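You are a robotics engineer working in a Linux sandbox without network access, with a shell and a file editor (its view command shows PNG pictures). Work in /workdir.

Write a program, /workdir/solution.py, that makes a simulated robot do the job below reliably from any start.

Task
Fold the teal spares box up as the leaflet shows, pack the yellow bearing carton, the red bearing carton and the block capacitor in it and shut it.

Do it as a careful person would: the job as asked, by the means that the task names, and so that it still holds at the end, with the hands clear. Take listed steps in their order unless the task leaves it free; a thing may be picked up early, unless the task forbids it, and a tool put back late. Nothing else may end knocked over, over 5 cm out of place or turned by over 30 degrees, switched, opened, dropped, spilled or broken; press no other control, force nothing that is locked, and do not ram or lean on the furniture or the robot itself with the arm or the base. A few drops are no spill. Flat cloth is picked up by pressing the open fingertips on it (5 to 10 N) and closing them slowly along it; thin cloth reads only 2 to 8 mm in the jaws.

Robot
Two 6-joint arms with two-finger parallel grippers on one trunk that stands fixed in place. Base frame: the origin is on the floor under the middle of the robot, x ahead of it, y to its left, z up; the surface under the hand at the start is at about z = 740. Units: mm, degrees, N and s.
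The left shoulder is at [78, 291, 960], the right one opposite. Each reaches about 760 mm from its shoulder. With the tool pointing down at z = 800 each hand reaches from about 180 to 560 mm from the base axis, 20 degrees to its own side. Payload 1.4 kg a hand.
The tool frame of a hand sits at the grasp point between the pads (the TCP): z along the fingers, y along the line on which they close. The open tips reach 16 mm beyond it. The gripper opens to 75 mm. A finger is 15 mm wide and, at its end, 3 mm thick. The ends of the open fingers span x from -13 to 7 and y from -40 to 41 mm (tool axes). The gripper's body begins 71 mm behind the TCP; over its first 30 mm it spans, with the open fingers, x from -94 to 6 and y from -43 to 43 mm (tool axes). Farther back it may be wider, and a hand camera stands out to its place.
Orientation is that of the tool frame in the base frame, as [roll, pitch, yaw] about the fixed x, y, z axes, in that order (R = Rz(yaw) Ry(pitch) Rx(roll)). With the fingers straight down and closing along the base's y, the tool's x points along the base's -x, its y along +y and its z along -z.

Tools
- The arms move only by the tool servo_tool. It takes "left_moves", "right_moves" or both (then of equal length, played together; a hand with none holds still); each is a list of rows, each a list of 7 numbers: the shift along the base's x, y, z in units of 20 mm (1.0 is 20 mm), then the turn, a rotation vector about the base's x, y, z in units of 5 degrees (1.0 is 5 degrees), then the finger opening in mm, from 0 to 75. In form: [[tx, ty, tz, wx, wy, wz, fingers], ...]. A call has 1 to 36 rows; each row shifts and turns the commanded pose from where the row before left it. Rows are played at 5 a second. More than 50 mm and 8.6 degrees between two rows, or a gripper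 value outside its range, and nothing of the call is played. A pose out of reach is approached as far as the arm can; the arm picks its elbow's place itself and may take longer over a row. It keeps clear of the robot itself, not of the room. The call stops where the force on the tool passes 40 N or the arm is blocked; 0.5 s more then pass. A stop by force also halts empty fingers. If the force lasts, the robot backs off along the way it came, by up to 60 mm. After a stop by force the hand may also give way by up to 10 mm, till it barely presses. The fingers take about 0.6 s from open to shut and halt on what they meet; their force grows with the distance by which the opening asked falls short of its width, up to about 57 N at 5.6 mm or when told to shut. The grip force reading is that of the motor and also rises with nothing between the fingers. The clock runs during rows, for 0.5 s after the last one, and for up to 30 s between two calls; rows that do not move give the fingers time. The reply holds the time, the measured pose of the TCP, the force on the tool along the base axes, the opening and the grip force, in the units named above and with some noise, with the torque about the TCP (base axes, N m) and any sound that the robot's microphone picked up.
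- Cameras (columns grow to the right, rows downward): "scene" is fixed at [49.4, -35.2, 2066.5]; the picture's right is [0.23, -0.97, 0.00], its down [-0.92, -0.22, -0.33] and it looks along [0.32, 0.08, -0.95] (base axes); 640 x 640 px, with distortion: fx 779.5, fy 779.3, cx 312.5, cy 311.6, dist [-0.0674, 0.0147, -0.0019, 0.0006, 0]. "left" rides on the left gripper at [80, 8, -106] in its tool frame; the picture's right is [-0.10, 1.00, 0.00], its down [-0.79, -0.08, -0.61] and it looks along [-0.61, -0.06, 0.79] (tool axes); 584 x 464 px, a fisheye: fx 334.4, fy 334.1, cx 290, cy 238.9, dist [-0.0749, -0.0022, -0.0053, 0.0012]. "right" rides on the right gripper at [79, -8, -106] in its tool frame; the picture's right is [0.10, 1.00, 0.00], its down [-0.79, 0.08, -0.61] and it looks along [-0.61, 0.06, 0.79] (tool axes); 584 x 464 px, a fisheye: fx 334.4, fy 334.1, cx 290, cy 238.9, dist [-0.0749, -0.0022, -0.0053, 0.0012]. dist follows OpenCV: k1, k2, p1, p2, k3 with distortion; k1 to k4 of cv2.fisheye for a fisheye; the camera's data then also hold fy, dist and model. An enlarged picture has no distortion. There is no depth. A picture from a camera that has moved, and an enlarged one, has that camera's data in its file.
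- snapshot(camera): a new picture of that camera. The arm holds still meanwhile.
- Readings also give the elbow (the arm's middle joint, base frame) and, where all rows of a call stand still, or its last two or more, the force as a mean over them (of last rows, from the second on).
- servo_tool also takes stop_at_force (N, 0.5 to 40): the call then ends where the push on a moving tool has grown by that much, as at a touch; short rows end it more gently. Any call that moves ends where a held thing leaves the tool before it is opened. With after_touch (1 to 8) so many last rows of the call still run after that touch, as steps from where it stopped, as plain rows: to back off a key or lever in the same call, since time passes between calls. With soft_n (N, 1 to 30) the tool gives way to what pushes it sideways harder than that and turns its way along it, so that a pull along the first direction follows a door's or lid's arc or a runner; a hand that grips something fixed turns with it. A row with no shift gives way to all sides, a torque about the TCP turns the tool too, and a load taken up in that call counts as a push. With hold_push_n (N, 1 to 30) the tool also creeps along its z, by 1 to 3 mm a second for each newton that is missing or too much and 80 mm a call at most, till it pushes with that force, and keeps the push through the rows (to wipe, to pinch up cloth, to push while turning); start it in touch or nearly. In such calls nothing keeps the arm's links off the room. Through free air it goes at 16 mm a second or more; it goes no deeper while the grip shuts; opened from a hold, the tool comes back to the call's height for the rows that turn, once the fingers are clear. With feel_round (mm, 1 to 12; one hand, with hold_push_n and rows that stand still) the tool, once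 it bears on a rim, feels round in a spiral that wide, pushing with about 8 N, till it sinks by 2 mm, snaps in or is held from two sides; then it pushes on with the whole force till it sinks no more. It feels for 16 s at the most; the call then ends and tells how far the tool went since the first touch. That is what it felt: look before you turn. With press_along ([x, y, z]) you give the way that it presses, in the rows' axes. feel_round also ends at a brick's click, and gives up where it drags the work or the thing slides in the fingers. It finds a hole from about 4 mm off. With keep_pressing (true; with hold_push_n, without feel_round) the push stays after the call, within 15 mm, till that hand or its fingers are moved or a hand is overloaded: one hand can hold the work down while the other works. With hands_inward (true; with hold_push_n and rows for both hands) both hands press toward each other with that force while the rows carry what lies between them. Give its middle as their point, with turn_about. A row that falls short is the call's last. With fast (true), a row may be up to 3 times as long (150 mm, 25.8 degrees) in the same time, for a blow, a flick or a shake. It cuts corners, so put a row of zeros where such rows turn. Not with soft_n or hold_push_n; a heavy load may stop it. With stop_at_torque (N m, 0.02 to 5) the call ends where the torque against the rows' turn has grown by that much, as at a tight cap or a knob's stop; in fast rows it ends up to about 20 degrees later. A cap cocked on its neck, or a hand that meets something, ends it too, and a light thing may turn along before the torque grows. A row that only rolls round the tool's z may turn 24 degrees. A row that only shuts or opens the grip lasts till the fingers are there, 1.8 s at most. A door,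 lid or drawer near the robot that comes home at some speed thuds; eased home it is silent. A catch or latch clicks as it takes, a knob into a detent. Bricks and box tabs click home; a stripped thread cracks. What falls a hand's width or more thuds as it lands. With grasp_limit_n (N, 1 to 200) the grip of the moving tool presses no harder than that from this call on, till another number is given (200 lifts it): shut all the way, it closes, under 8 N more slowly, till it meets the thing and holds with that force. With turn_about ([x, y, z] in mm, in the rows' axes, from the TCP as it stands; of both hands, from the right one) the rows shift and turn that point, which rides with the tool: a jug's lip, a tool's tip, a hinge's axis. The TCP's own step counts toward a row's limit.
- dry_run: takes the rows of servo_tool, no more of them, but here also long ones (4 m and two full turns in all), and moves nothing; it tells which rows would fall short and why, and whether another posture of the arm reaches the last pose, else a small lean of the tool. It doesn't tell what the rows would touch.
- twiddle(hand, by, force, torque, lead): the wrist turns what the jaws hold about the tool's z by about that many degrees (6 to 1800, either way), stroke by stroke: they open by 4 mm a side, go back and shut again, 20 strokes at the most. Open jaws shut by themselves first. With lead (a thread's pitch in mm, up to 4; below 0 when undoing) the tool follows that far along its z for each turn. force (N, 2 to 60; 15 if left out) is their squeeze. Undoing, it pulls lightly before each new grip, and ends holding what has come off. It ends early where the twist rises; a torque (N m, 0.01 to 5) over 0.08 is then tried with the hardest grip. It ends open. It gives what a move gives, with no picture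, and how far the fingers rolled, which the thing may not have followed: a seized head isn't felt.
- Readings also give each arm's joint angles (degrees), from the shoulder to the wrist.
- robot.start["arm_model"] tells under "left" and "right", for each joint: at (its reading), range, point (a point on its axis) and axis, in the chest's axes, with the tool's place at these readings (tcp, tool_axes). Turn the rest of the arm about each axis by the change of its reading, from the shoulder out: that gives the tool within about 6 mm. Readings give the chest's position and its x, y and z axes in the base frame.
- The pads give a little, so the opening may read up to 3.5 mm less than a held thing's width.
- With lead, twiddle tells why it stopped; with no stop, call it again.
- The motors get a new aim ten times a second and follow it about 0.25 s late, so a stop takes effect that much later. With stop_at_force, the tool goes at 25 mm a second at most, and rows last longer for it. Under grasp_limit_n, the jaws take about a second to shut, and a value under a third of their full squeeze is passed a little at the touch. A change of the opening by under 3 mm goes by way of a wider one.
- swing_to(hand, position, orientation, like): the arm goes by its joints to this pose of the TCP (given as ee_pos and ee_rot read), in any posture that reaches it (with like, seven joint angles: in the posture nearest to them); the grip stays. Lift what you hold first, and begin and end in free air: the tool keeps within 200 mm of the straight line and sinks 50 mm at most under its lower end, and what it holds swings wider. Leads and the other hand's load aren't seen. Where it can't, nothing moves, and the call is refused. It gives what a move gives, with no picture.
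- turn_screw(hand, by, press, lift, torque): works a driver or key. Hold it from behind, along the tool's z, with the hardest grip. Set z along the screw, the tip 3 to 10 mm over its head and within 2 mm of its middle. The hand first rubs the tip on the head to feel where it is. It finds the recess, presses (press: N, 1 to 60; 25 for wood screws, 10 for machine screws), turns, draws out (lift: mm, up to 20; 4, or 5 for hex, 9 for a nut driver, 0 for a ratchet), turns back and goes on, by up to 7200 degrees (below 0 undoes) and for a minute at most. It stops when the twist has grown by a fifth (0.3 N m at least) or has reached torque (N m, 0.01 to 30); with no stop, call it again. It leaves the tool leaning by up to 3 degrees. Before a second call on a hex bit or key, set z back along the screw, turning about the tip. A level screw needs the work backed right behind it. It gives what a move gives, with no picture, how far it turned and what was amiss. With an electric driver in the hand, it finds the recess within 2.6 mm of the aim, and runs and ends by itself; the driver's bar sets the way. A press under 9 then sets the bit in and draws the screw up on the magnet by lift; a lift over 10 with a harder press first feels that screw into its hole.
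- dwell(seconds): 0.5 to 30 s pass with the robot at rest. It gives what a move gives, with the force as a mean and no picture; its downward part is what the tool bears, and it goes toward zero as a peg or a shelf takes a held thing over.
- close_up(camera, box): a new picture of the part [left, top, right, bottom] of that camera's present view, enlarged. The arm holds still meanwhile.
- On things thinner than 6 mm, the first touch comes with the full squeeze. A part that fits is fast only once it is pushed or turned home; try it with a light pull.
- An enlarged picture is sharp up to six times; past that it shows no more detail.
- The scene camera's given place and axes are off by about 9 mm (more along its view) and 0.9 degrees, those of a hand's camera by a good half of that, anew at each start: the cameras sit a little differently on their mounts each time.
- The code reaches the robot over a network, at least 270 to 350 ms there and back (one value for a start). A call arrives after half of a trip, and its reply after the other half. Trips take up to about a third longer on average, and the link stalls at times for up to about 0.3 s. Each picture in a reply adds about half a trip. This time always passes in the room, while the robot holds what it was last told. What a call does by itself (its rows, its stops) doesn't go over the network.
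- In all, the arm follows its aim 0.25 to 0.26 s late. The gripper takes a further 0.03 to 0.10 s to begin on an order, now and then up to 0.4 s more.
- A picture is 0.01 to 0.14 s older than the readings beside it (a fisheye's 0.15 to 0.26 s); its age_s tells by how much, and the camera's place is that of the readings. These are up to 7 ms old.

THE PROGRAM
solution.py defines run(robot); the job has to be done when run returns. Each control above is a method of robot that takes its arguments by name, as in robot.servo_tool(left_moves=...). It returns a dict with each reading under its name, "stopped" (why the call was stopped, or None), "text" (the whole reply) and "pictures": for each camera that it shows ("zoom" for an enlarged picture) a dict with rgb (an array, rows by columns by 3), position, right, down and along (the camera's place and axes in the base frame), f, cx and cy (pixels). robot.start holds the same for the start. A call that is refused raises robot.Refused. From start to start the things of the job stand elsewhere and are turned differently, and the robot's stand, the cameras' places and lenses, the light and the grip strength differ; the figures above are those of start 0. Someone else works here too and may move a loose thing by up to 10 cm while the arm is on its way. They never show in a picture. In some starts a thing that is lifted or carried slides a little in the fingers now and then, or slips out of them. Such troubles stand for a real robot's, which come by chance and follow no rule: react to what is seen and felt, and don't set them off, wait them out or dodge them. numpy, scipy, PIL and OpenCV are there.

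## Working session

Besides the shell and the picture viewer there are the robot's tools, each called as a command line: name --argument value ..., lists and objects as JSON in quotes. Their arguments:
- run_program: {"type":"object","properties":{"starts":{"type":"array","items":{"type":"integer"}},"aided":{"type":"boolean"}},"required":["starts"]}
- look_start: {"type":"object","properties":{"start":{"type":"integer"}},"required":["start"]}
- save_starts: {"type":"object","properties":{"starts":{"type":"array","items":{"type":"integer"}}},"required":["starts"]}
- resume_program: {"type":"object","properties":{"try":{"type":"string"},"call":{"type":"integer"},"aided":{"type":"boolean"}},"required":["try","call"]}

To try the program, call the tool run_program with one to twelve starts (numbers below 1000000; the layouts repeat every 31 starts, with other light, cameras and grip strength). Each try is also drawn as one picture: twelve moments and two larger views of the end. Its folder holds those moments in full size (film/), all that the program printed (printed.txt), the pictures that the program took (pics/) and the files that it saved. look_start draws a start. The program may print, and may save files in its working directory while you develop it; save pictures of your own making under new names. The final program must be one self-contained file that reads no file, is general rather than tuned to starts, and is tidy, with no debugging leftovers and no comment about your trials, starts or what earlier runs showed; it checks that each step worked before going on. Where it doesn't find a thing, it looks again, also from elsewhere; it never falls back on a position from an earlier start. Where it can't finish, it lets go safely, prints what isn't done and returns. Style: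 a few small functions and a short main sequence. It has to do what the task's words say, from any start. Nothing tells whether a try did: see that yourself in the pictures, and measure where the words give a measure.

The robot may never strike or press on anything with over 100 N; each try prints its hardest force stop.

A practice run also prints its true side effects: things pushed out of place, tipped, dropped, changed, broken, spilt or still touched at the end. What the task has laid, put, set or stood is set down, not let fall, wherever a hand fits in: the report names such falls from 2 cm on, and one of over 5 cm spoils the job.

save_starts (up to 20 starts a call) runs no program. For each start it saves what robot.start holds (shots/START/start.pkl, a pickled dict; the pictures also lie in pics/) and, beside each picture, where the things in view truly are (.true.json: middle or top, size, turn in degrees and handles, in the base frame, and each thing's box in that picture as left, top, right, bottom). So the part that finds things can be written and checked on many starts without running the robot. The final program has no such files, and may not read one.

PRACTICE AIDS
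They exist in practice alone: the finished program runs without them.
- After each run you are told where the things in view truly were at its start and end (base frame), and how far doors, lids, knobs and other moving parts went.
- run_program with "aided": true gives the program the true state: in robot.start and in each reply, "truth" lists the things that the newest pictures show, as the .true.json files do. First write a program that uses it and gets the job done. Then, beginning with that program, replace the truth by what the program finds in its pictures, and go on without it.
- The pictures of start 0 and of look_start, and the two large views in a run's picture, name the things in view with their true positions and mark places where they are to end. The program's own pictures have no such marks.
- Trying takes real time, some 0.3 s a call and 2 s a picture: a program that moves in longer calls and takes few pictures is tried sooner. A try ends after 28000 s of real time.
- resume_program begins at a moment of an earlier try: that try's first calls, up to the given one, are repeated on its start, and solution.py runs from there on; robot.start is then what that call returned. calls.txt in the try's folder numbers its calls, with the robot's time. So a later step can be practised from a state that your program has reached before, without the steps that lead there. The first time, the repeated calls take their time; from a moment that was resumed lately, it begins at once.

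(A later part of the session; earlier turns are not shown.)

```bash
cd /workdir && cat src/a_base.py src/b_box.py
```

```text
"""Fold the teal spares box, pack two cartons and a capacitor in it and shut it.

Lengths are in mm, angles in degrees, forces in N. A pose is a 4 x 4 matrix; that of a
hand has its origin between the ends of the fingers. The box frame lies on the table
under the middle of the floor panel, with x toward the lid.
"""
from collections import namedtuple

import cv2
import numpy as np
from scipy.ndimage import map_coordinates
from scipy.optimize import least_squares
from scipy.spatial.transform import Rotation

TABLE = 740.0
CARD = 2.7
OPEN = 75.0
UP = np.array([0.0, 0.0, 1.0])
HANDS = ("left", "right")


class Trouble(Exception):
    """A step did not work."""


# ---------------------------------------------------------------- poses

def heading(angle):
    return np.array([np.cos(np.radians(angle)), np.sin(np.radians(angle)), 0.0])


def wrap(angle):
    return (angle + 180.0) % 360.0 - 180.0


def shift(vector):
    pose = np.eye(4)
    pose[:3, 3] = vector
    return pose


def turn(vector, about=(0.0, 0.0, 0.0)):
    """The pose that turns by a rotation vector about a point."""
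    pose = np.eye(4)
    pose[:3, :3] = cv2.Rodrigues(np.radians(np.asarray(vector, float)))[0]
    pose[:3, 3] = about - pose[:3, :3] @ about
    return pose


def turn_between(first, second):
    return Rotation.from_matrix(second[:3, :3] @ first[:3, :3].T).as_rotvec(degrees=True)


def blend(first, second, share):
    pose = turn(share * turn_between(first, second)) @ first
    pose[:3, 3] = first[:3, 3] + share * (second[:3, 3] - first[:3, 3])
    return pose


def carry(pose, points):
    return np.asarray(points, float) @ pose[:3, :3].T + pose[:3, 3]


def on_table(place):
    """The pose of a frame that lies on the table at (x, y, heading)."""
    return shift([place[0], place[1], TABLE]) @ turn(UP * place[2])


def aim(point, camera, pitch=0.0, lean=0.0, toward=0.0):
    """A hand that points down at a point, with its camera on the side of a heading.

    Its top is tipped to the camera's side by pitch, then to the heading toward by lean.
    """
    upright = turn(UP * camera) @ np.diag([1.0, -1.0, -1.0, 1.0])
    return shift(point) @ turn(heading(toward + 90) * lean) @ turn(heading(camera + 90) * pitch) @ upright


# ---------------------------------------------------------------- arms

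SHOULDERS = {"left": np.array([60.0, 300.0, 960.0]), "right": np.array([60.0, -300.0, 960.0])}
JOINT_AXES = np.eye(3)[[2, 1, 1, 1, 0, 2]]
LINKS = np.array([[20, 0, 0], [0, 0, 264], [0, 0, 252.2], [0, 0, 74], [0, 0, 0], [43.8, 0, 182.5]])
JOINT_RANGE = np.array([[-110, 110], [-85, 115], [20, 155], [-73, 100], [-85, 85], [-117, 117]])
STIFFNESS = np.radians([80e3, 80e3, 80e3, 12e3, 12e3, 12e3])  # N mm per degree
FRICTION = np.array([0.12, 0.35, 0.28, 0.34, 0.24, 0.18])  # how far a moving joint trails its command
TCP = shift([0, 0, -16])
# Balls (link, x, y, z, radius) that cover the forearm, the wrist, the hand and its camera.
BALLS = np.array([[3, 0, 0, -180, 34], [3, 0, 0, -110, 30], [3, 0, 0, -40, 36], [3, 10, 0, 14, 46], [4, 0, 0, -9, 32],
                  [4, -68, 0, -3, 35], [6, -44, 0, -170, 31], [6, -44, 0, -125, 31], [6, -13, 0, -57, 20], [6, 0, 0, -10, 11],
                  [6, -89, 60, -87, 8], [6, -89, -60, -87, 8], [6, -80, 0, -95, 18], [6, -10, 42, -95, 10],
                  [6, -10, -42, -95, 10], [6, 38, 0, -135, 8], [6, 87, 0, -133, 15]])

# A way point of a hand: its pose, its opening, and the force and torque (N mm) that it exerts.
Way = namedtuple("Way", "pose width push", defaults=[np.zeros(6)])


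def chain(hand, joints):
    """The poses of the shoulder and of the six links, the last being the hand; joints may be an array of postures."""
    poses = [np.broadcast_to(shift(SHOULDERS[hand]), (*joints.shape[:-1], 4, 4))]
    for axis, link, angles in zip(JOINT_AXES, LINKS, np.moveaxis(np.radians(joints), -1, 0)):
        skew = np.pad(np.cross(np.eye(3), axis), (0, 1))
        turned = np.eye(4) + np.multiply.outer(np.sin(angles), skew) + np.multiply.outer(1 - np.cos(angles), skew @ skew)
        poses.append(poses[-1] @ turned @ shift(link))
    return np.stack(poses, -3)


def solve(hand, pose):
    """The joint angles for a pose of the hand, or for an array of poses."""
    axes = pose[..., :3, :3]
    wrist = pose[..., :3, 3] - axes @ LINKS[5] - SHOULDERS[hand]
    swing = np.arctan2(wrist[..., 1], wrist[..., 0])
    outward = np.stack([np.cos(swing), np.sin(swing), 0 * swing], -1)
    fingers = axes[..., 2]
    pitch = np.arctan2(-(fingers * outward).sum(-1), -fingers[..., 2])
    tilt = -np.arcsin((fingers * np.cross(UP, outward)).sum(-1))
    unrolled = UP * np.sin(pitch)[..., None] - outward * np.cos(pitch)[..., None]
    roll = np.arctan2(-(unrolled * axes[..., 1]).sum(-1), (unrolled * axes[..., 0]).sum(-1))
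    upper, fore, link = LINKS[1:4, 2]
    out = np.hypot(wrist[..., 0], wrist[..., 1]) - LINKS[0, 0] + link * np.sin(pitch)
    high = wrist[..., 2] + link * np.cos(pitch)
    elbow = np.arccos(np.clip((out ** 2 + high ** 2 - upper ** 2 - fore ** 2) / (2 * upper * fore), -1, 1))
    lift = np.arctan2(out, high) - np.arctan2(fore * np.sin(elbow), upper + fore * np.cos(elbow))
    return np.degrees(np.stack([swing, lift, elbow, np.pi + pitch - lift - elbow, tilt, roll], -1))


def joint_margins(hand, poses):
    """By how many degrees the tightest joint stays within its range at each pose."""
    joints = solve(hand, np.asarray(poses))
    return np.minimum(joints - JOINT_RANGE[:, 0], JOINT_RANGE[:, 1] - joints).min(-1)


def balls(hand, joints):
    poses = np.take(chain(hand, joints), BALLS[:, 0], -3)
    return np.einsum("...kij,kj->...ki", poses[..., :3, :3], BALLS[:, 1:4]) + poses[..., :3, 3]


def clearance(left, right):
    """How far the arms are apart in each pair of postures."""
    apart = np.linalg.norm(balls("left", left)[..., None, :] - balls("right", right)[..., None, :, :], axis=-1)
    return (apart - BALLS[:, 4:] - BALLS[:, 4]).min((-2, -1))


def give(hand, joints, push):
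    """By how much the soft joints give way when the hand pushes."""
    poses = chain(hand, joints)
    axes = np.einsum("...kij,kj->...ki", poses[..., :6, :3, :3], JOINT_AXES)
    levers = np.cross(axes, poses[..., 6:, :3, 3] - poses[..., :6, :3, 3])
    return np.einsum("...kj,...j->...k", np.concatenate([levers, axes], -1), push) / STIFFNESS


class Arm:
    """One soft arm: what it reads, what it was told and how both differ from the truth."""

    def __init__(self, name, start):
        self.name = name
        self.offsets = np.zeros(6)
        self.slack = np.zeros(6)
        self.read(start)
        self.lens = np.linalg.inv(self.read_pose) @ camera_pose(start["pictures"][name])
        self.mount = np.eye(4)
        self.restart()

    def read(self, reply):
        angles = Rotation.from_euler("xyz", reply[self.name + "_ee_rot"], degrees=True)
        tcp = shift(reply[self.name + "_ee_pos"]) @ turn(angles.as_rotvec(degrees=True))
        self.read_pose = tcp @ np.linalg.inv(TCP)
        self.joints = solve(self.name, self.read_pose)
        self.width = reply[self.name + "_width"]
        self.grip = reply[self.name + "_finger_force"]

    def restart(self):
        """After a stop the robot commands about the pose that it measured."""
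        self.command = self.read_pose @ TCP
        self.wanted = self.joints
        self.way = Way(self.pose, min(self.width, OPEN))
        self.adrift = True

    @property
    def pose(self):
        return chain(self.name, self.joints + self.offsets)[6]

    def rows(self, way):
        """The rows that take the hand to a way point and make it push with its force."""
        joints = solve(self.name, way.pose)
        wanted = joints - self.offsets
        self.slack = np.clip(self.slack + (wanted - self.wanted) / 0.3, -1, 1)
        command = chain(self.name, wanted + FRICTION * self.slack + give(self.name, joints, way.push))[6] @ TCP
        step = np.r_[(command - self.command)[:3, 3] / 20, turn_between(self.command, command) / 5]
        count = int(max(np.linalg.norm(step[:3]) / 2.45, np.linalg.norm(step[3:]) / 1.7)) + 1
        self.command, self.wanted, self.way = command, wanted, way
        return [[*map(float, step / count), float(way.width)]] * count


def steps_between(first, second, step):
    """How many rows it takes between two way points, at step mm a row and with a gentle change of force."""
    return int(max(np.linalg.norm((second.pose - first.pose)[:3, 3]) / step,
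                   np.linalg.norm(turn_between(first.pose, second.pose)) / 7,
                   np.linalg.norm((second.push - first.push)[:3]) / 5) - 1e-6) + 1


def between(first, second, count):
    return [Way(blend(first.pose, second.pose, share), second.width, first.push + share * (second.push - first.push))
            for share in np.arange(1, count + 1) / count]


def line(first, second, step):
    return between(first, second, steps_between(first, second, step))


# ---------------------------------------------------------------- cameras

def camera_pose(picture):
    pose = shift(picture["position"])
    axes = np.stack([picture["right"], picture["down"], picture["along"]], 1)
    pose[:3, :3] = Rotation.from_matrix(axes).as_matrix()
    return pose


def project(picture, eye, points):
    """The pixels of points, for a camera at the pose eye."""
    x, y, z = np.moveaxis((points - eye[:3, 3]) @ eye[:3, :3], -1, 0)
    if picture.get("model") == "fisheye":
        radius = np.hypot(x, y) + 1e-9
        angle = np.minimum(np.arctan2(radius, z), 1.3)
        gain = angle * np.polyval([*picture["dist"][::-1], 1], angle ** 2) / radius
    else:
        k1, k2 = picture.get("dist", (0, 0))[:2]
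        gain = np.polyval([k2, k1, 1], (x ** 2 + y ** 2) / z ** 2) / z
    return np.stack([picture["cx"] + picture["f"] * gain * x,
                     picture["cy"] + picture.get("fy", picture["f"]) * gain * y], -1)


def sample(image, pixels):
    return map_coordinates(image, [pixels[..., 1], pixels[..., 0]], order=1, cval=0.0)


def tealness(rgb):
    """Well above 0 on the card, below 0 on the table and on cut edges, near 0 on the grey robot."""
    rgb = rgb.astype("f4")
    return (rgb[..., 1] + rgb[..., 2] - 2 * rgb[..., 0]) / (rgb.sum(-1) + 30)


FINGER_ENDS = np.array([[5.3, -38.9, -0.3], [5.3, 38.9, -0.3]])


def find_finger_end(picture, near):
    """The pixel of the tip of a grey finger that is seen against the card, or None."""
    size, scale = 180, picture["f"] / 668
    to_picture = np.array([[scale, 0, near[0] - scale * size / 2], [0, scale, near[1] - scale * size / 2]])
    patch = cv2.warpAffine(cv2.GaussianBlur(picture["rgb"].astype("f4"), (0, 0), 0.7), to_picture, (size, size),
                           flags=cv2.INTER_CUBIC | cv2.WARP_INVERSE_MAP, borderMode=cv2.BORDER_REPLICATE)
    grey = (np.ptp(patch, axis=-1) < 0.2 * (patch.max(-1) + 15)).astype("u1")
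    labels = cv2.connectedComponents(cv2.morphologyEx(grey, cv2.MORPH_OPEN, np.ones((3, 3), "u1")))[1]
    if not labels[-1].any():
        return None
    finger = labels == np.bincount(labels[-1][labels[-1] > 0]).argmax()
    row = np.argmax(finger.any(1))
    column = int(np.nonzero(finger[row])[0].mean())
    if not (14 <= row <= size - 25 and 14 < column < size - 14) or finger[row + 12].sum() > 30:
        return None
    behind = np.median(patch[row - 12:row - 7, column - 6:column + 7], (0, 1))
    own = np.median(patch[row + 8:row + 14][finger[row + 8:row + 14]], 0)
    hue = behind - behind.mean()
    share = (patch[row - 8:row + 12, column - 12:column + 13] - own) @ hue / (hue @ (behind - own))
    tip = cv2.resize(share, None, fx=4, fy=4, interpolation=cv2.INTER_CUBIC) < 0.5
    top = np.argmax(tip.sum(1) >= 24)
    if tip[top].sum() < 24:
        return None
    return to_picture @ [column - 12.375 + np.nonzero(tip[top:top + 24])[1].mean() / 4, row - 8.5 + top / 4, 1]


def fit_mount(picture, lens):
    """How a hand's camera is off its given place, from where it sees the open fingers; or None."""
    ends = [find_finger_end(picture, pixel) for pixel in project(picture, lens, FINGER_ENDS)]
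    if ends[0] is None or ends[1] is None:
        return None

    def mount(error):
        return shift(error[:3]) @ turn(error[3:], lens[:3, 3])

    def misfit(error):
        pixels = project(picture, mount(error) @ lens, FINGER_ENDS) - ends
        return np.r_[pixels.ravel() * 1000 / picture["f"], error[:3] / 5, error[3:] / 0.4]

    return mount(least_squares(misfit, np.zeros(6)).x)


# ---------------------------------------------------------------- the box

# A panel hangs on its parent by a crease through the point hinge and lies toward the heading out.
Panel = namedtuple("Panel", "parent hinge out outline")


def both_halves(half):
    return half + [(x, -y) for x, y in half[::-1]]


def blank_panels():
    panels = {
        "floor": Panel(None, (0, 0), 0, both_halves([(71.5, 76.5), (-71.5, 76.5)])),
        "front wall": Panel("floor", (-71.5, 0), 180, both_halves([(-71.5, 77.8), (-119.6, 77.8)])),
        "wall top": Panel("front wall", (-119.6, 0), 180, both_halves([(-119.6, 73.6), (-126.5, 73.6)])),
        "inner wall": Panel("wall top", (-126.5, 0), 180, both_halves(
            [(-126.5, 73.5), (-173, 70.7), (-173, 61), (-175.7, 59), (-175.7, 25), (-173, 23)])),
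        "back wall": Panel("floor", (71.5, 0), 0, both_halves([(119.7, 77.8), (71.5, 77.8)])),
        "lid": Panel("back wall", (119.7, 0), 0, both_halves([(252.7, 72), (119.7, 72)])),
        "flap": Panel("lid", (252.7, 0), 0, both_halves([(293, 55.5), (252.7, 66.5)]))}
    for side, sign in (("left", 1), ("right", -1)):
        for name, parent, hinge, out, outline in (
                ("side", "floor", (0, 76.5), 90, [(68.2, 76.5), (68.2, 124.5), (-68.2, 124.5), (-68.2, 76.5)]),
                ("front ear", side + " side", (-68.2, 100), 180,
                 [(-68.2, 122.7), (-108, 122.7), (-127.8, 112.3), (-127.8, 79.4), (-68.2, 79.4)]),
                ("back ear", side + " side", (68.2, 100), 0,
                 [(68.2, 79.4), (123.3, 79.4), (123.3, 112.3), (104.5, 122.7), (68.2, 122.7)]),
                ("wing", "lid", (200, 72), 90,
                 [(245, 72), (231, 111.7), (170, 111.7), (146, 98), (133, 87), (127.5, 79), (126, 72)])):
            panels[f"{side} {name}"] = Panel(parent, (hinge[0], sign * hinge[1]), sign * out,
                                             [(x, sign * y) for x, y in outline[::sign]])
    return panels


PANELS = blank_panels()
NAMES = list(PANELS)
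MAP_CORNER = np.array([-200, -150])


def panel_map():
    """The number of the panel at each half millimetre of the flat blank."""
    numbers = np.full((600, 1040), -1, np.int32)
    for number, panel in enumerate(PANELS.values()):
        cv2.fillPoly(numbers, [np.rint((np.array(panel.outline) - MAP_CORNER) * 2).astype("i4")], number)
    return numbers


PANEL_MAP = panel_map()


def panel_at(points):
    cells = np.rint(np.clip((points[..., :2] - MAP_CORNER) * 2, 0, [1039, 599])).astype(int)
    return PANEL_MAP[cells[..., 1], cells[..., 0]]


def rim_points():
    """Points along the panels' edges: their panels, places and outward normals, and if the edge is a cut one."""
    rim = []
    for number, panel in enumerate(PANELS.values()):
        corners = np.c_[panel.outline, np.full(len(panel.outline), CARD / 2)]
        for first, second in zip(corners, np.roll(corners, -1, 0)):
            length = np.linalg.norm(second - first)
            along = (second - first) / length
            rim += [(number, first + along * far, np.cross(along, UP)) for far in np.arange(4, length - 3, 5)]
    numbers, points, normals = map(np.array, zip(*rim))
    return numbers, points, normals, panel_at(points + 0.8 * normals) < 0


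RIM_PANELS, RIM_POINTS, RIM_NORMALS, RIM_CUT = rim_points()


def panel_poses(shape):
    """The poses that take each panel from the flat blank to its place. A shape is x, y, heading and the creases' angles."""
    poses = {None: on_table(shape[:3])}
    for (name, panel), angle in zip(PANELS.items(), [0, *shape[3:]]):
        poses[name] = poses[panel.parent] @ turn(heading(panel.out - 90) * angle, (*panel.hinge, CARD / 2))
    return np.array([poses[name] for name in NAMES])


def first_hit(poses, origin, points):
    """Where the lines from origin through points first meet the card, as a share of the way to the points."""
    nearest = np.full(points.shape[:-1], np.inf)
    for number, back in enumerate(np.linalg.inv(poses)):
        start = carry(back, origin)
        rays = carry(back, points) - start
        share = (CARD * (start[2] > CARD / 2) - start[2]) / (rays[..., 2] + 1e-9)
        meets = (share > 0) & (panel_at(start + share[..., None] * rays) == number)
        nearest = np.where(meets, np.minimum(nearest, share), nearest)
    return nearest


def rim_in_space(poses, origin):
    """The rim points on those faces of the card that look toward origin, and their outward normals."""
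    poses = poses[RIM_PANELS]
    points = np.einsum("kij,kj->ki", poses[:, :3, :3], RIM_POINTS) + poses[:, :3, 3]
    faces = poses[:, :3, 2]
    points += faces * np.sign(((origin - points) * faces).sum(1))[:, None] * CARD / 2
    return points, np.einsum("kij,kj->ki", poses[:, :3, :3], RIM_NORMALS), faces


class View:
    """A picture, made ready for finding the card's edges in it."""

    def __init__(self, picture):
        self.picture = picture
        rgb = picture["rgb"].astype("f4")
        self.teal = tealness(rgb)
        self.level = rgb[..., 1] + rgb[..., 2] - 2 * rgb[..., 0]
        self.lit = (cv2.erode(cv2.dilate(rgb.max(-1), np.ones((5, 5))), np.ones((17, 17))) > 6).astype("f4")

    def rim(self, shape, eye):
        """The rim points that should show as an edge: their numbers, pixels and outward directions."""
        poses, origin = panel_poses(shape), eye[:3, 3]
        points, normals, faces = rim_in_space(poses, origin)
        pixels = project(self.picture, eye, points)
        along = project(self.picture, eye, points + np.cross(normals, faces)) - pixels
        across = along[:, ::-1] * [1, -1] / (np.linalg.norm(along, axis=1)[:, None] + 1e-9)
        across *= np.sign(((project(self.picture, eye, points + normals) - pixels) * across).sum(1))[:, None]
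        sight = (origin - points) / np.linalg.norm(origin - points, axis=1)[:, None]
        beyond = normals - sight * (normals * sight).sum(1)[:, None]
        beyond /= np.linalg.norm(beyond, axis=1)[:, None]
        free = np.isinf(first_hit(poses, origin, points + 2.5 * beyond))
        striped = RIM_CUT & ((normals * sight).sum(1) > 0.55) & (points[:, 2] > TABLE + 10)
        shown = (free | striped) & (first_hit(poses, origin, points) > 0.98) & (sample(self.lit, pixels) > 0.9)
        return np.nonzero(shown)[0], pixels[shown], across[shown]

    def edges(self, pixels, across, reach):
        """How far out from each pixel the teal ends, and whether such an end was found."""
        steps = np.arange(-reach - 6, reach + 6.1, 0.5)
        lines = pixels[:, None] + steps[:, None] * across[:, None]
        aside = across[:, None, ::-1] * [2, -2]
        teal, level = (sum(sample(image, lines + k * aside) for k in (-1, 0, 1)) / 3 for image in (self.teal, self.level))
        ends = (teal[:, 6:-18] > 0.18) & (np.minimum(teal[:, 17:-7], teal[:, 22:-2]) < -0.04)
        drop = np.where(ends, level[:, 8:-16] - level[:, 16:-8], 0) / (1 + np.abs(steps[12:-12]) / reach)
        best = drop.argmax(1) + 12
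        near = np.take_along_axis(level, best[:, None] + np.arange(-6, 7), 1)
        inside, outside = near[:, :2].mean(1)[:, None], near[:, -2:].mean(1)[:, None]
        filled = np.clip((near - outside) / (inside - outside + 1e-6), 0, 1).sum(1)
        return steps[best] + (filled - 6.5) / 2, drop.max(1, initial=0) > 8

    def agreement(self, shape, eye, panels=None):
        """How many rim points show an edge where they should, and how many plainly do not."""
        numbers, pixels, across = self.rim(shape, eye)
        if panels is not None:
            chosen = np.isin(RIM_PANELS[numbers], panels)
            pixels, across = pixels[chosen], across[chosen]
        found = self.edges(pixels, across, 2.5)[1]
        wrong = (sample(self.teal, pixels - 4 * across) < -0.1) | (sample(self.teal, pixels + 3 * across) > 0.25)
        return found.sum(), (wrong & ~found).sum()


CELL = 4.0
GROUND = np.stack(np.meshgrid(np.arange(80, 900, CELL), np.arange(-560, 560, CELL), [TABLE], indexing="ij"), -1)[:, :, 0]


def search_box(views, shape, turns):
    """The place (x, y, heading) at which the box best covers the teal in some (view, eye) pairs."""
    votes = 0
    for view, eye in views:
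        pixels = project(view.picture, eye, GROUND)
        teal = sample(view.teal, pixels) * sample(view.lit, pixels)
        votes = votes + 1.0 * (teal > 0.2) - 1.0 * (teal < -0.1)
    span = np.arange(-320, 321, CELL)
    patch = np.stack(np.meshgrid(span, span, [0], indexing="ij"), -1)[:, :, 0] + [shape[0], shape[1], TABLE]
    cover = np.isfinite(first_hit(panel_poses(shape), views[0][1][:3, 3], patch)).astype("f4")
    stamp = 2 * cover - cv2.dilate(cover, np.ones((11, 11)))
    middle = len(span) // 2
    votes = np.pad(np.clip(votes, -1, 1).astype("f4"), middle)
    best = []
    for angle in turns:
        turned = cv2.warpAffine(stamp, cv2.getRotationMatrix2D((middle, middle), float(angle), 1), stamp.shape)
        score, cell = cv2.minMaxLoc(cv2.matchTemplate(votes, turned, cv2.TM_CCORR))[1::2]
        best.append((score / cover.sum(), *GROUND[cell[1], cell[0], :2], shape[2] + angle))
    return max(best)[0], np.array(max(best)[1:])


class Tracker:
    """A Kalman filter for the arms' joint offsets and the box's shape, fed by the hand cameras."""

    def __init__(self, arms):
        self.arms = arms
        self.state = np.zeros(15 + len(NAMES) - 1)
        self.cover = np.diag(np.r_[[2.5] * 12, 30, 30, 5, [0.2] * (len(NAMES) - 1)] ** 2)
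        self.shape = self.state[12:]
        for number, arm in enumerate(arms.values()):
            arm.offsets = self.state[6 * number:6 * number + 6]

    @property
    def frame(self):
        return on_table(self.shape)

    def angle(self, name):
        return self.shape[2 + NAMES.index(name)]

    def forget(self, index, value, spread):
        self.state[index] = value
        self.cover[index, :] = self.cover[:, index] = 0
        self.cover[index, index] = np.square(spread)

    def expect_place(self, place):
        self.forget([12, 13, 14], place, [30, 30, 10])

    def expect_angle(self, name, angle, spread=8.0):
        self.forget(14 + NAMES.index(name), angle, spread)

    def eye(self, arm, view, state=None):
        """Where the camera truly was when it took a picture."""
        first = 6 * HANDS.index(arm.name)
        offsets = (self.state if state is None else state)[first:first + 6]
        joints = solve(arm.name, camera_pose(view.picture) @ np.linalg.inv(arm.lens))
        return chain(arm.name, joints + offsets)[6] @ arm.mount @ arm.lens

    def fit(self, arm, view, state, reaches):
        """The state and covariance that best explain the edges in a picture."""
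        first = 6 * HANDS.index(arm.name)
        drift = np.r_[np.zeros(12), 1.0, 1.0, 0.4, np.where(np.abs(self.shape[3:]) > 3, 1.5, 0.1)]
        drift[first:first + 6] = 0.15
        prior = np.linalg.inv(self.cover + np.diag(drift ** 2))
        state = state.copy()

        def pixels_at(state, numbers):
            eye = self.eye(arm, view, state)
            return project(view.picture, eye, rim_in_space(panel_poses(state[12:]), eye[:3, 3])[0][numbers])

        for reach in reaches:
            numbers, pixels, across = view.rim(state[12:], self.eye(arm, view, state))
            miss, found = view.edges(pixels, across, reach)
            slopes = np.zeros((len(numbers), len(state)))
            for index in np.nonzero(drift)[0]:
                nudged = state + 0.01 * (np.arange(len(state)) == index)
                slopes[:, index] = np.clip(((pixels_at(nudged, numbers) - pixels) * across).sum(1) / 0.01, -30, 30)
            noise, step = max(reach / 4, 1.0), np.zeros(len(state))
            for _ in range(6):
                weights = found * np.where(RIM_CUT[numbers], 1, 0.1) / (noise ** 2 + (miss - slopes @ step) ** 2)
                information = prior + slopes.T @ (weights[:, None] * slopes)
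                step = np.linalg.solve(information, prior @ (self.state - state) + slopes.T @ (weights * miss))
            state += step
        return state, np.linalg.inv(information)

    def update(self, arm, view, reaches=(20, 10, 5, 3, 3), guess=None):
        """Take in a picture; False if the box does not show in it as expected."""
        state = self.state.copy()
        if guess is not None:
            state[12:15] = guess
        state, cover = self.fit(arm, view, state, reaches)
        right, wrong = view.agreement(state[12:], self.eye(arm, view, state))
        self.last = (right, wrong, state - self.state)  #dbg
        if right < 30 or wrong > 0.45 * right:
            return False
        self.state[:], self.cover = state, cover
        return True

    def scan(self, arm, view, name, angles):
        """Try angles for one crease against a picture and go on from the best."""
        eye, shape = self.eye(arm, view), self.shape.copy()
        scores = []
        for angle in angles:
            shape[2 + NAMES.index(name)] = angle
            right, wrong = view.agreement(shape, eye, [NAMES.index(name)])
            scores.append(right - 0.5 * wrong)
        self.scores = scores  #dbg
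        self.expect_angle(name, angles[np.argmax(np.convolve(scores, [0.3, 1, 0.3], "same"))], 4.0)
        return max(scores)
```

```bash
cd /workdir && cat src/c_cell.py
```

```text
# ---------------------------------------------------------------- moving and looking

CRUISE = TABLE + 85
HOMES = {"left": Way(aim((330, 290, CRUISE + 60), 180), OPEN), "right": Way(aim((330, -290, CRUISE + 60), 180), OPEN)}


def route(hand, start, end, height):
    """Way points from one free pose to another, above a height where they lie apart."""
    if np.linalg.norm((end.pose - start.pose)[:2, 3]) < 12 and np.linalg.norm(turn_between(start.pose, end.pose)) < 12:
        return line(start, end, 25)
    first, last = (shift(UP * max(height - way.pose[2, 3], 0)) @ way.pose for way in (start, end))
    joints = solve(hand, np.array([first, last]))
    count = int(max(np.linalg.norm((last - first)[:3, 3]) / 40, np.linalg.norm(np.ptp(joints, axis=0)[3:]) / 8)) + 1
    ways = [Way(first, start.width)]
    for share in np.arange(1, count + 1) / count:
        pose = chain(hand, joints[0] + share * (joints[1] - joints[0]))[6]
        pose[:3, 3] = blend(first, last, share)[:3, 3]
        ways.append(Way(pose, end.width))
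    return line(start, ways[0], 25) + ways[1:] + line(ways[-1], end, 20)


def side_by_side(routes):
    """The way points of the hands as pairs; a hand that is done waits."""
    length = max(map(len, routes.values()))
    return [{hand: ways[min(step, len(ways) - 1)] for hand, ways in routes.items()} for step in range(length)]


class Cell:
    """The robot and what it knows of the box."""

    def __init__(self, robot):
        self.robot = robot
        self.arms = {hand: Arm(hand, robot.start) for hand in HANDS}
        self.box = Tracker(self.arms)
        self.cruise = CRUISE

    def play(self, routes, grip=200):
        """Play the hands' way points together."""
        rows = {hand: [] for hand in routes}
        for ways in side_by_side(routes):
            parts = {hand: self.arms[hand].rows(way) for hand, way in ways.items()}
            for hand, part in parts.items():
                rows[hand] += part + [[0] * 6 + part[0][6:]] * (max(map(len, parts.values())) - len(part))
        for first in range(0, max(map(len, rows.values())), 36):
            moves = {hand + "_moves": part[first:first + 36] for hand, part in rows.items()}
            reply = self.robot.servo_tool(**moves, grasp_limit_n=grip)
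            for arm in self.arms.values():
                arm.read(reply)
            self.robot.played(self, routes, first + 36 >= max(map(len, rows.values())))  #dbg
            if reply["stopped"]:
                for arm in self.arms.values():
                    arm.restart()
                raise Trouble("a move was stopped: " + reply["stopped"])
            for hand in routes:
                if f"{hand} hand out of reach" in reply["text"]:
                    self.arms[hand].adrift = True
                    raise Trouble(f"the {hand} hand could not get where it should")

    def move(self, plans, step=6.0, wait=0, grip=200):
        """Move hands in step through equally many way points, by so many mm a row, and wait some rows."""
        routes = {hand: [self.arms[hand].way] for hand in plans}
        for goals in side_by_side(plans):
            count = max(steps_between(routes[hand][-1], goal, step) for hand, goal in goals.items())
            for hand, goal in goals.items():
                routes[hand] += between(routes[hand][-1], goal, count)
        self.play({hand: ways[1:] + ways[-1:] * wait for hand, ways in routes.items()}, grip)

    def settle(self, arm):
        """In free air, make the robot's command a known one again by naming it outright."""
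        arm.restart()
        angles = Rotation.from_matrix(arm.command[:3, :3]).as_euler("xyz", degrees=True)
        arm.read(self.robot.swing_to(hand=arm.name, position=arm.command[:3, 3].tolist(), orientation=angles.tolist()))
        arm.adrift = False

    def room(self, stages):
        """The routes for stages of goals, and how near the arms come to each other on them."""
        now = {hand: arm.way for hand, arm in self.arms.items()}
        plans, passed = [], []
        for goals in stages:
            plans.append({hand: route(hand, now[hand], goal, self.cruise) for hand, goal in goals.items()})
            for ways in side_by_side(plans[-1]):
                now.update(ways)
                passed.append([solve(hand, now[hand].pose) for hand in HANDS])
        return clearance(*np.moveaxis(passed, 1, 0)).min(), plans

    def travel(self, **goals):
        """Take free hands to poses in free air, together or in turn, as keeps the arms apart."""
        for hand in goals:
            if self.arms[hand].adrift:
                self.settle(self.arms[hand])
        turns = [{hand: goal} for hand, goal in goals.items()]
        choices = [[goals], turns, turns[::-1]]
        if len(goals) == 2:
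            choices += [[{hand: HOMES[hand]}] + order for hand, order in zip(goals, (turns[::-1], turns))]
        options = []
        for stages in choices:
            options.append(self.room(stages))
            if options[-1][0] > 22:
                break
        for routes in max(options, key=lambda option: option[0])[1]:
            self.play({hand: ways + ways[-1:] for hand, ways in routes.items()})

    def way(self, pose, width, force=(0, 0, 0), finger=0.0):
        """A way point from a pose and force in the box frame, both meant for a point so far along the jaws."""
        frame = self.box.frame
        pose, force = frame @ pose, frame[:3, :3] @ force
        return Way(pose @ shift([0, -finger, 0]), width, np.r_[force, np.cross(pose[:3, 1] * finger, force)])

    def picture(self, camera):
        return View(self.robot.snapshot(camera=camera)["pictures"][camera])

    def look(self, hand, scans=()):
        """Bring the box's shape up to date from a hand's camera; scans are creases with the angles to try."""
        arm, view = self.arms[hand], self.picture(hand)
        for name, angles in scans:
            self.box.scan(arm, view, name, angles)
        self.robot.looking(self, hand, view)  #dbg
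        if not self.box.update(arm, view):
            self.robot.looked(self, hand, view, "lost")  #dbg
            place = search_box([(view, self.box.eye(arm, view))], self.box.shape, np.arange(-60, 61, 3))[1]
            self.box.expect_place(place)
            if not self.box.update(arm, view, (30, 20, 10, 5, 3, 3)):
                self.robot.looked(self, hand, view, "lost again")  #dbg
                raise Trouble("the box does not show as expected")
        self.robot.looked(self, hand, view, "")  #dbg
        return view


def raised(way, height):
    return Way(shift(UP * height) @ way.pose, way.width)


def press_down(cell, goals):
    """Lower hands gently on to what lies under them and build up their push."""
    cell.move({hand: [raised(way, 9)] for hand, way in goals.items()}, step=16)
    cell.move({hand: [raised(way, 0), way._replace(push=way.push / 6), way] for hand, way in goals.items()}, step=3.5)


def let_go(cell, hands, height):
    """Ease the hands' push off where they stand, and lift them."""
    plans = {}
    for hand in hands:
        arm = cell.arms[hand]
        eased = raised(arm.way, 0)
        eased.pose[:2, 3] = arm.pose[:2, 3]
        plans[hand] = [eased, raised(eased, 6), raised(eased, height)]
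    cell.move(plans, step=18)


def find_box(cell):
    """Find the flat blank, and learn each camera's place on its hand from the fingers seen against it."""
    views = [(View(picture), camera_pose(picture)) for picture in cell.robot.start["pictures"].values()]
    cell.box.expect_place(search_box(views, cell.box.shape, np.arange(-180, 180, 4))[1])
    for hand, other in (HANDS, HANDS[::-1]):
        arm = cell.arms[hand]
        for spot in ((0, 0), (-30, 0), (30, 0), (0, 25), (0, -25)):
            point = carry(cell.box.frame, (*spot, 55))
            reach = point - SHOULDERS[hand]
            pose = aim(point, np.degrees(np.arctan2(-reach[1], -reach[0])), np.interp(np.hypot(*reach[:2]), [420, 600], [0, 28]))
            cell.travel(**{hand: Way(pose, OPEN), other: HOMES[other]})
            zoom = cell.robot.close_up(camera=hand, box=[130, 95, 460, 390])["pictures"]["zoom"]
            mount = fit_mount(zoom, np.linalg.inv(arm.read_pose) @ camera_pose(zoom))
            if mount is not None:
                break
        else:
            raise Trouble("the fingers were not seen against the blank")
        arm.mount = mount
        cell.robot.say("mount", hand, mount[:3, 3], spot)  #dbg
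        view = cell.picture(hand)
        place = search_box([(view, cell.box.eye(arm, view))], cell.box.shape, np.arange(-12, 13, 3))[1]
        if not cell.box.update(arm, view, (30, 20, 10, 5, 3, 3), place):
            cell.look(hand)
        cell.robot.looked(cell, hand, view, "first")  #dbg


# ---------------------------------------------------------------- sliding the blank

PRESS_SPOTS = [(0, 0), (-45, 0), (-150, 0), (-150, 45), (-150, -45), (95, 0), (170, 0), (225, 0),
               (0, 100), (0, -100), (-95, 100), (-95, -100), (92, 100), (92, -100)]
TABLE_NEAR = 280


def slide_path(start, goal):
    goal = np.r_[goal[:2], start[2] + wrap(goal[2] - start[2])]
    return np.linspace(start, goal, int(np.linalg.norm((goal - start) * [1, 1, 2.6]) / 10) + 2)


def pressing(hand, points):
    """Poses of a hand that presses on these points, leaning toward its shoulder where they are far."""
    reach = points - SHOULDERS[hand]
    leans = np.interp(np.hypot(reach[:, 0], reach[:, 1]), [400, 520], [0, 14])
    return np.array([aim(point, 180, 0, lean, np.degrees(np.arctan2(-y, -x)))
                     for point, lean, (x, y, _) in zip(points, leans, reach)])


def plan_stroke(box, path):
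    """The pair of spots on flat panels by which two hands can take the blank farthest along a path."""
    frames = np.array([on_table(place) for place in path])
    poses = panel_poses(box.shape)
    spots = [spot for spot in np.c_[PRESS_SPOTS, np.full(len(PRESS_SPOTS), CARD)]
             if carry(poses[panel_at(spot)], spot)[2] < TABLE + 7]
    tracks = [frames[:, :3, :3] @ spot + frames[:, :3, 3] for spot in spots]
    usable = {hand: [(joint_margins(hand, pressing(hand, track)) > 12) & (track[:, 0] > TABLE_NEAR) for track in tracks]
              for hand in HANDS}
    best = (0, 0, None, None)
    for left, right in np.ndindex(len(spots), len(spots)):
        span = np.linalg.norm(spots[left] - spots[right])
        good = usable["left"][left] & usable["right"][right] & (tracks[left][:, 1] - tracks[right][:, 1] > 150)
        if span > 185:
            best = max(best, (np.argmin(np.r_[good, False]), span, left, right), key=lambda choice: choice[:2])
    if best[0] < 2:
        raise Trouble("the blank cannot be reached with both hands")
    return best[0], dict(zip(HANDS, (spots[best[2]], spots[best[3]])))


def slide(cell, goal, force=10.0):
    """Bring the blank to a place by pressing on it with both hands."""
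    for _ in range(8):
        start = cell.box.shape[:3].copy()
        if np.linalg.norm(start[:2] - goal[:2]) < 9 and abs(wrap(start[2] - goal[2])) < 3:
            return
        count, spots = plan_stroke(cell.box, slide_path(start, goal))
        cell.travel(**{hand: Way(shift(UP * 40) @ pressing(hand, carry(cell.box.frame, [spot]))[0], 0)
                       for hand, spot in spots.items()})
        for hand in HANDS:
            cell.look(hand)
        if np.linalg.norm(cell.box.shape[:2] - start[:2]) > 25:
            continue
        path = slide_path(cell.box.shape[:3], goal)[:count + 1]
        landing, stroke = {}, {}
        for hand, spot in spots.items():
            track = np.array([carry(on_table(place), spot) for place in path])
            poses, ahead = pressing(hand, track), np.gradient(track, axis=0)
            pushes = force * (0.55 * ahead / np.linalg.norm(ahead, axis=1)[:, None] - UP)
            landing[hand] = Way(poses[0], 0, np.r_[-force * UP, 0, 0, 0])
            stroke[hand] = [Way(pose, 0, np.r_[push, 0, 0, 0]) for pose, push in zip(poses, pushes)]
            stroke[hand] += stroke[hand][-1:] + [landing[hand]._replace(pose=poses[-1])]
        press_down(cell, landing)
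        cell.play(stroke)
        let_go(cell, HANDS, 40)
        cell.box.expect_place(path[-1])
        cell.look("left")
    raise Trouble("the blank could not be slid to its place")
```

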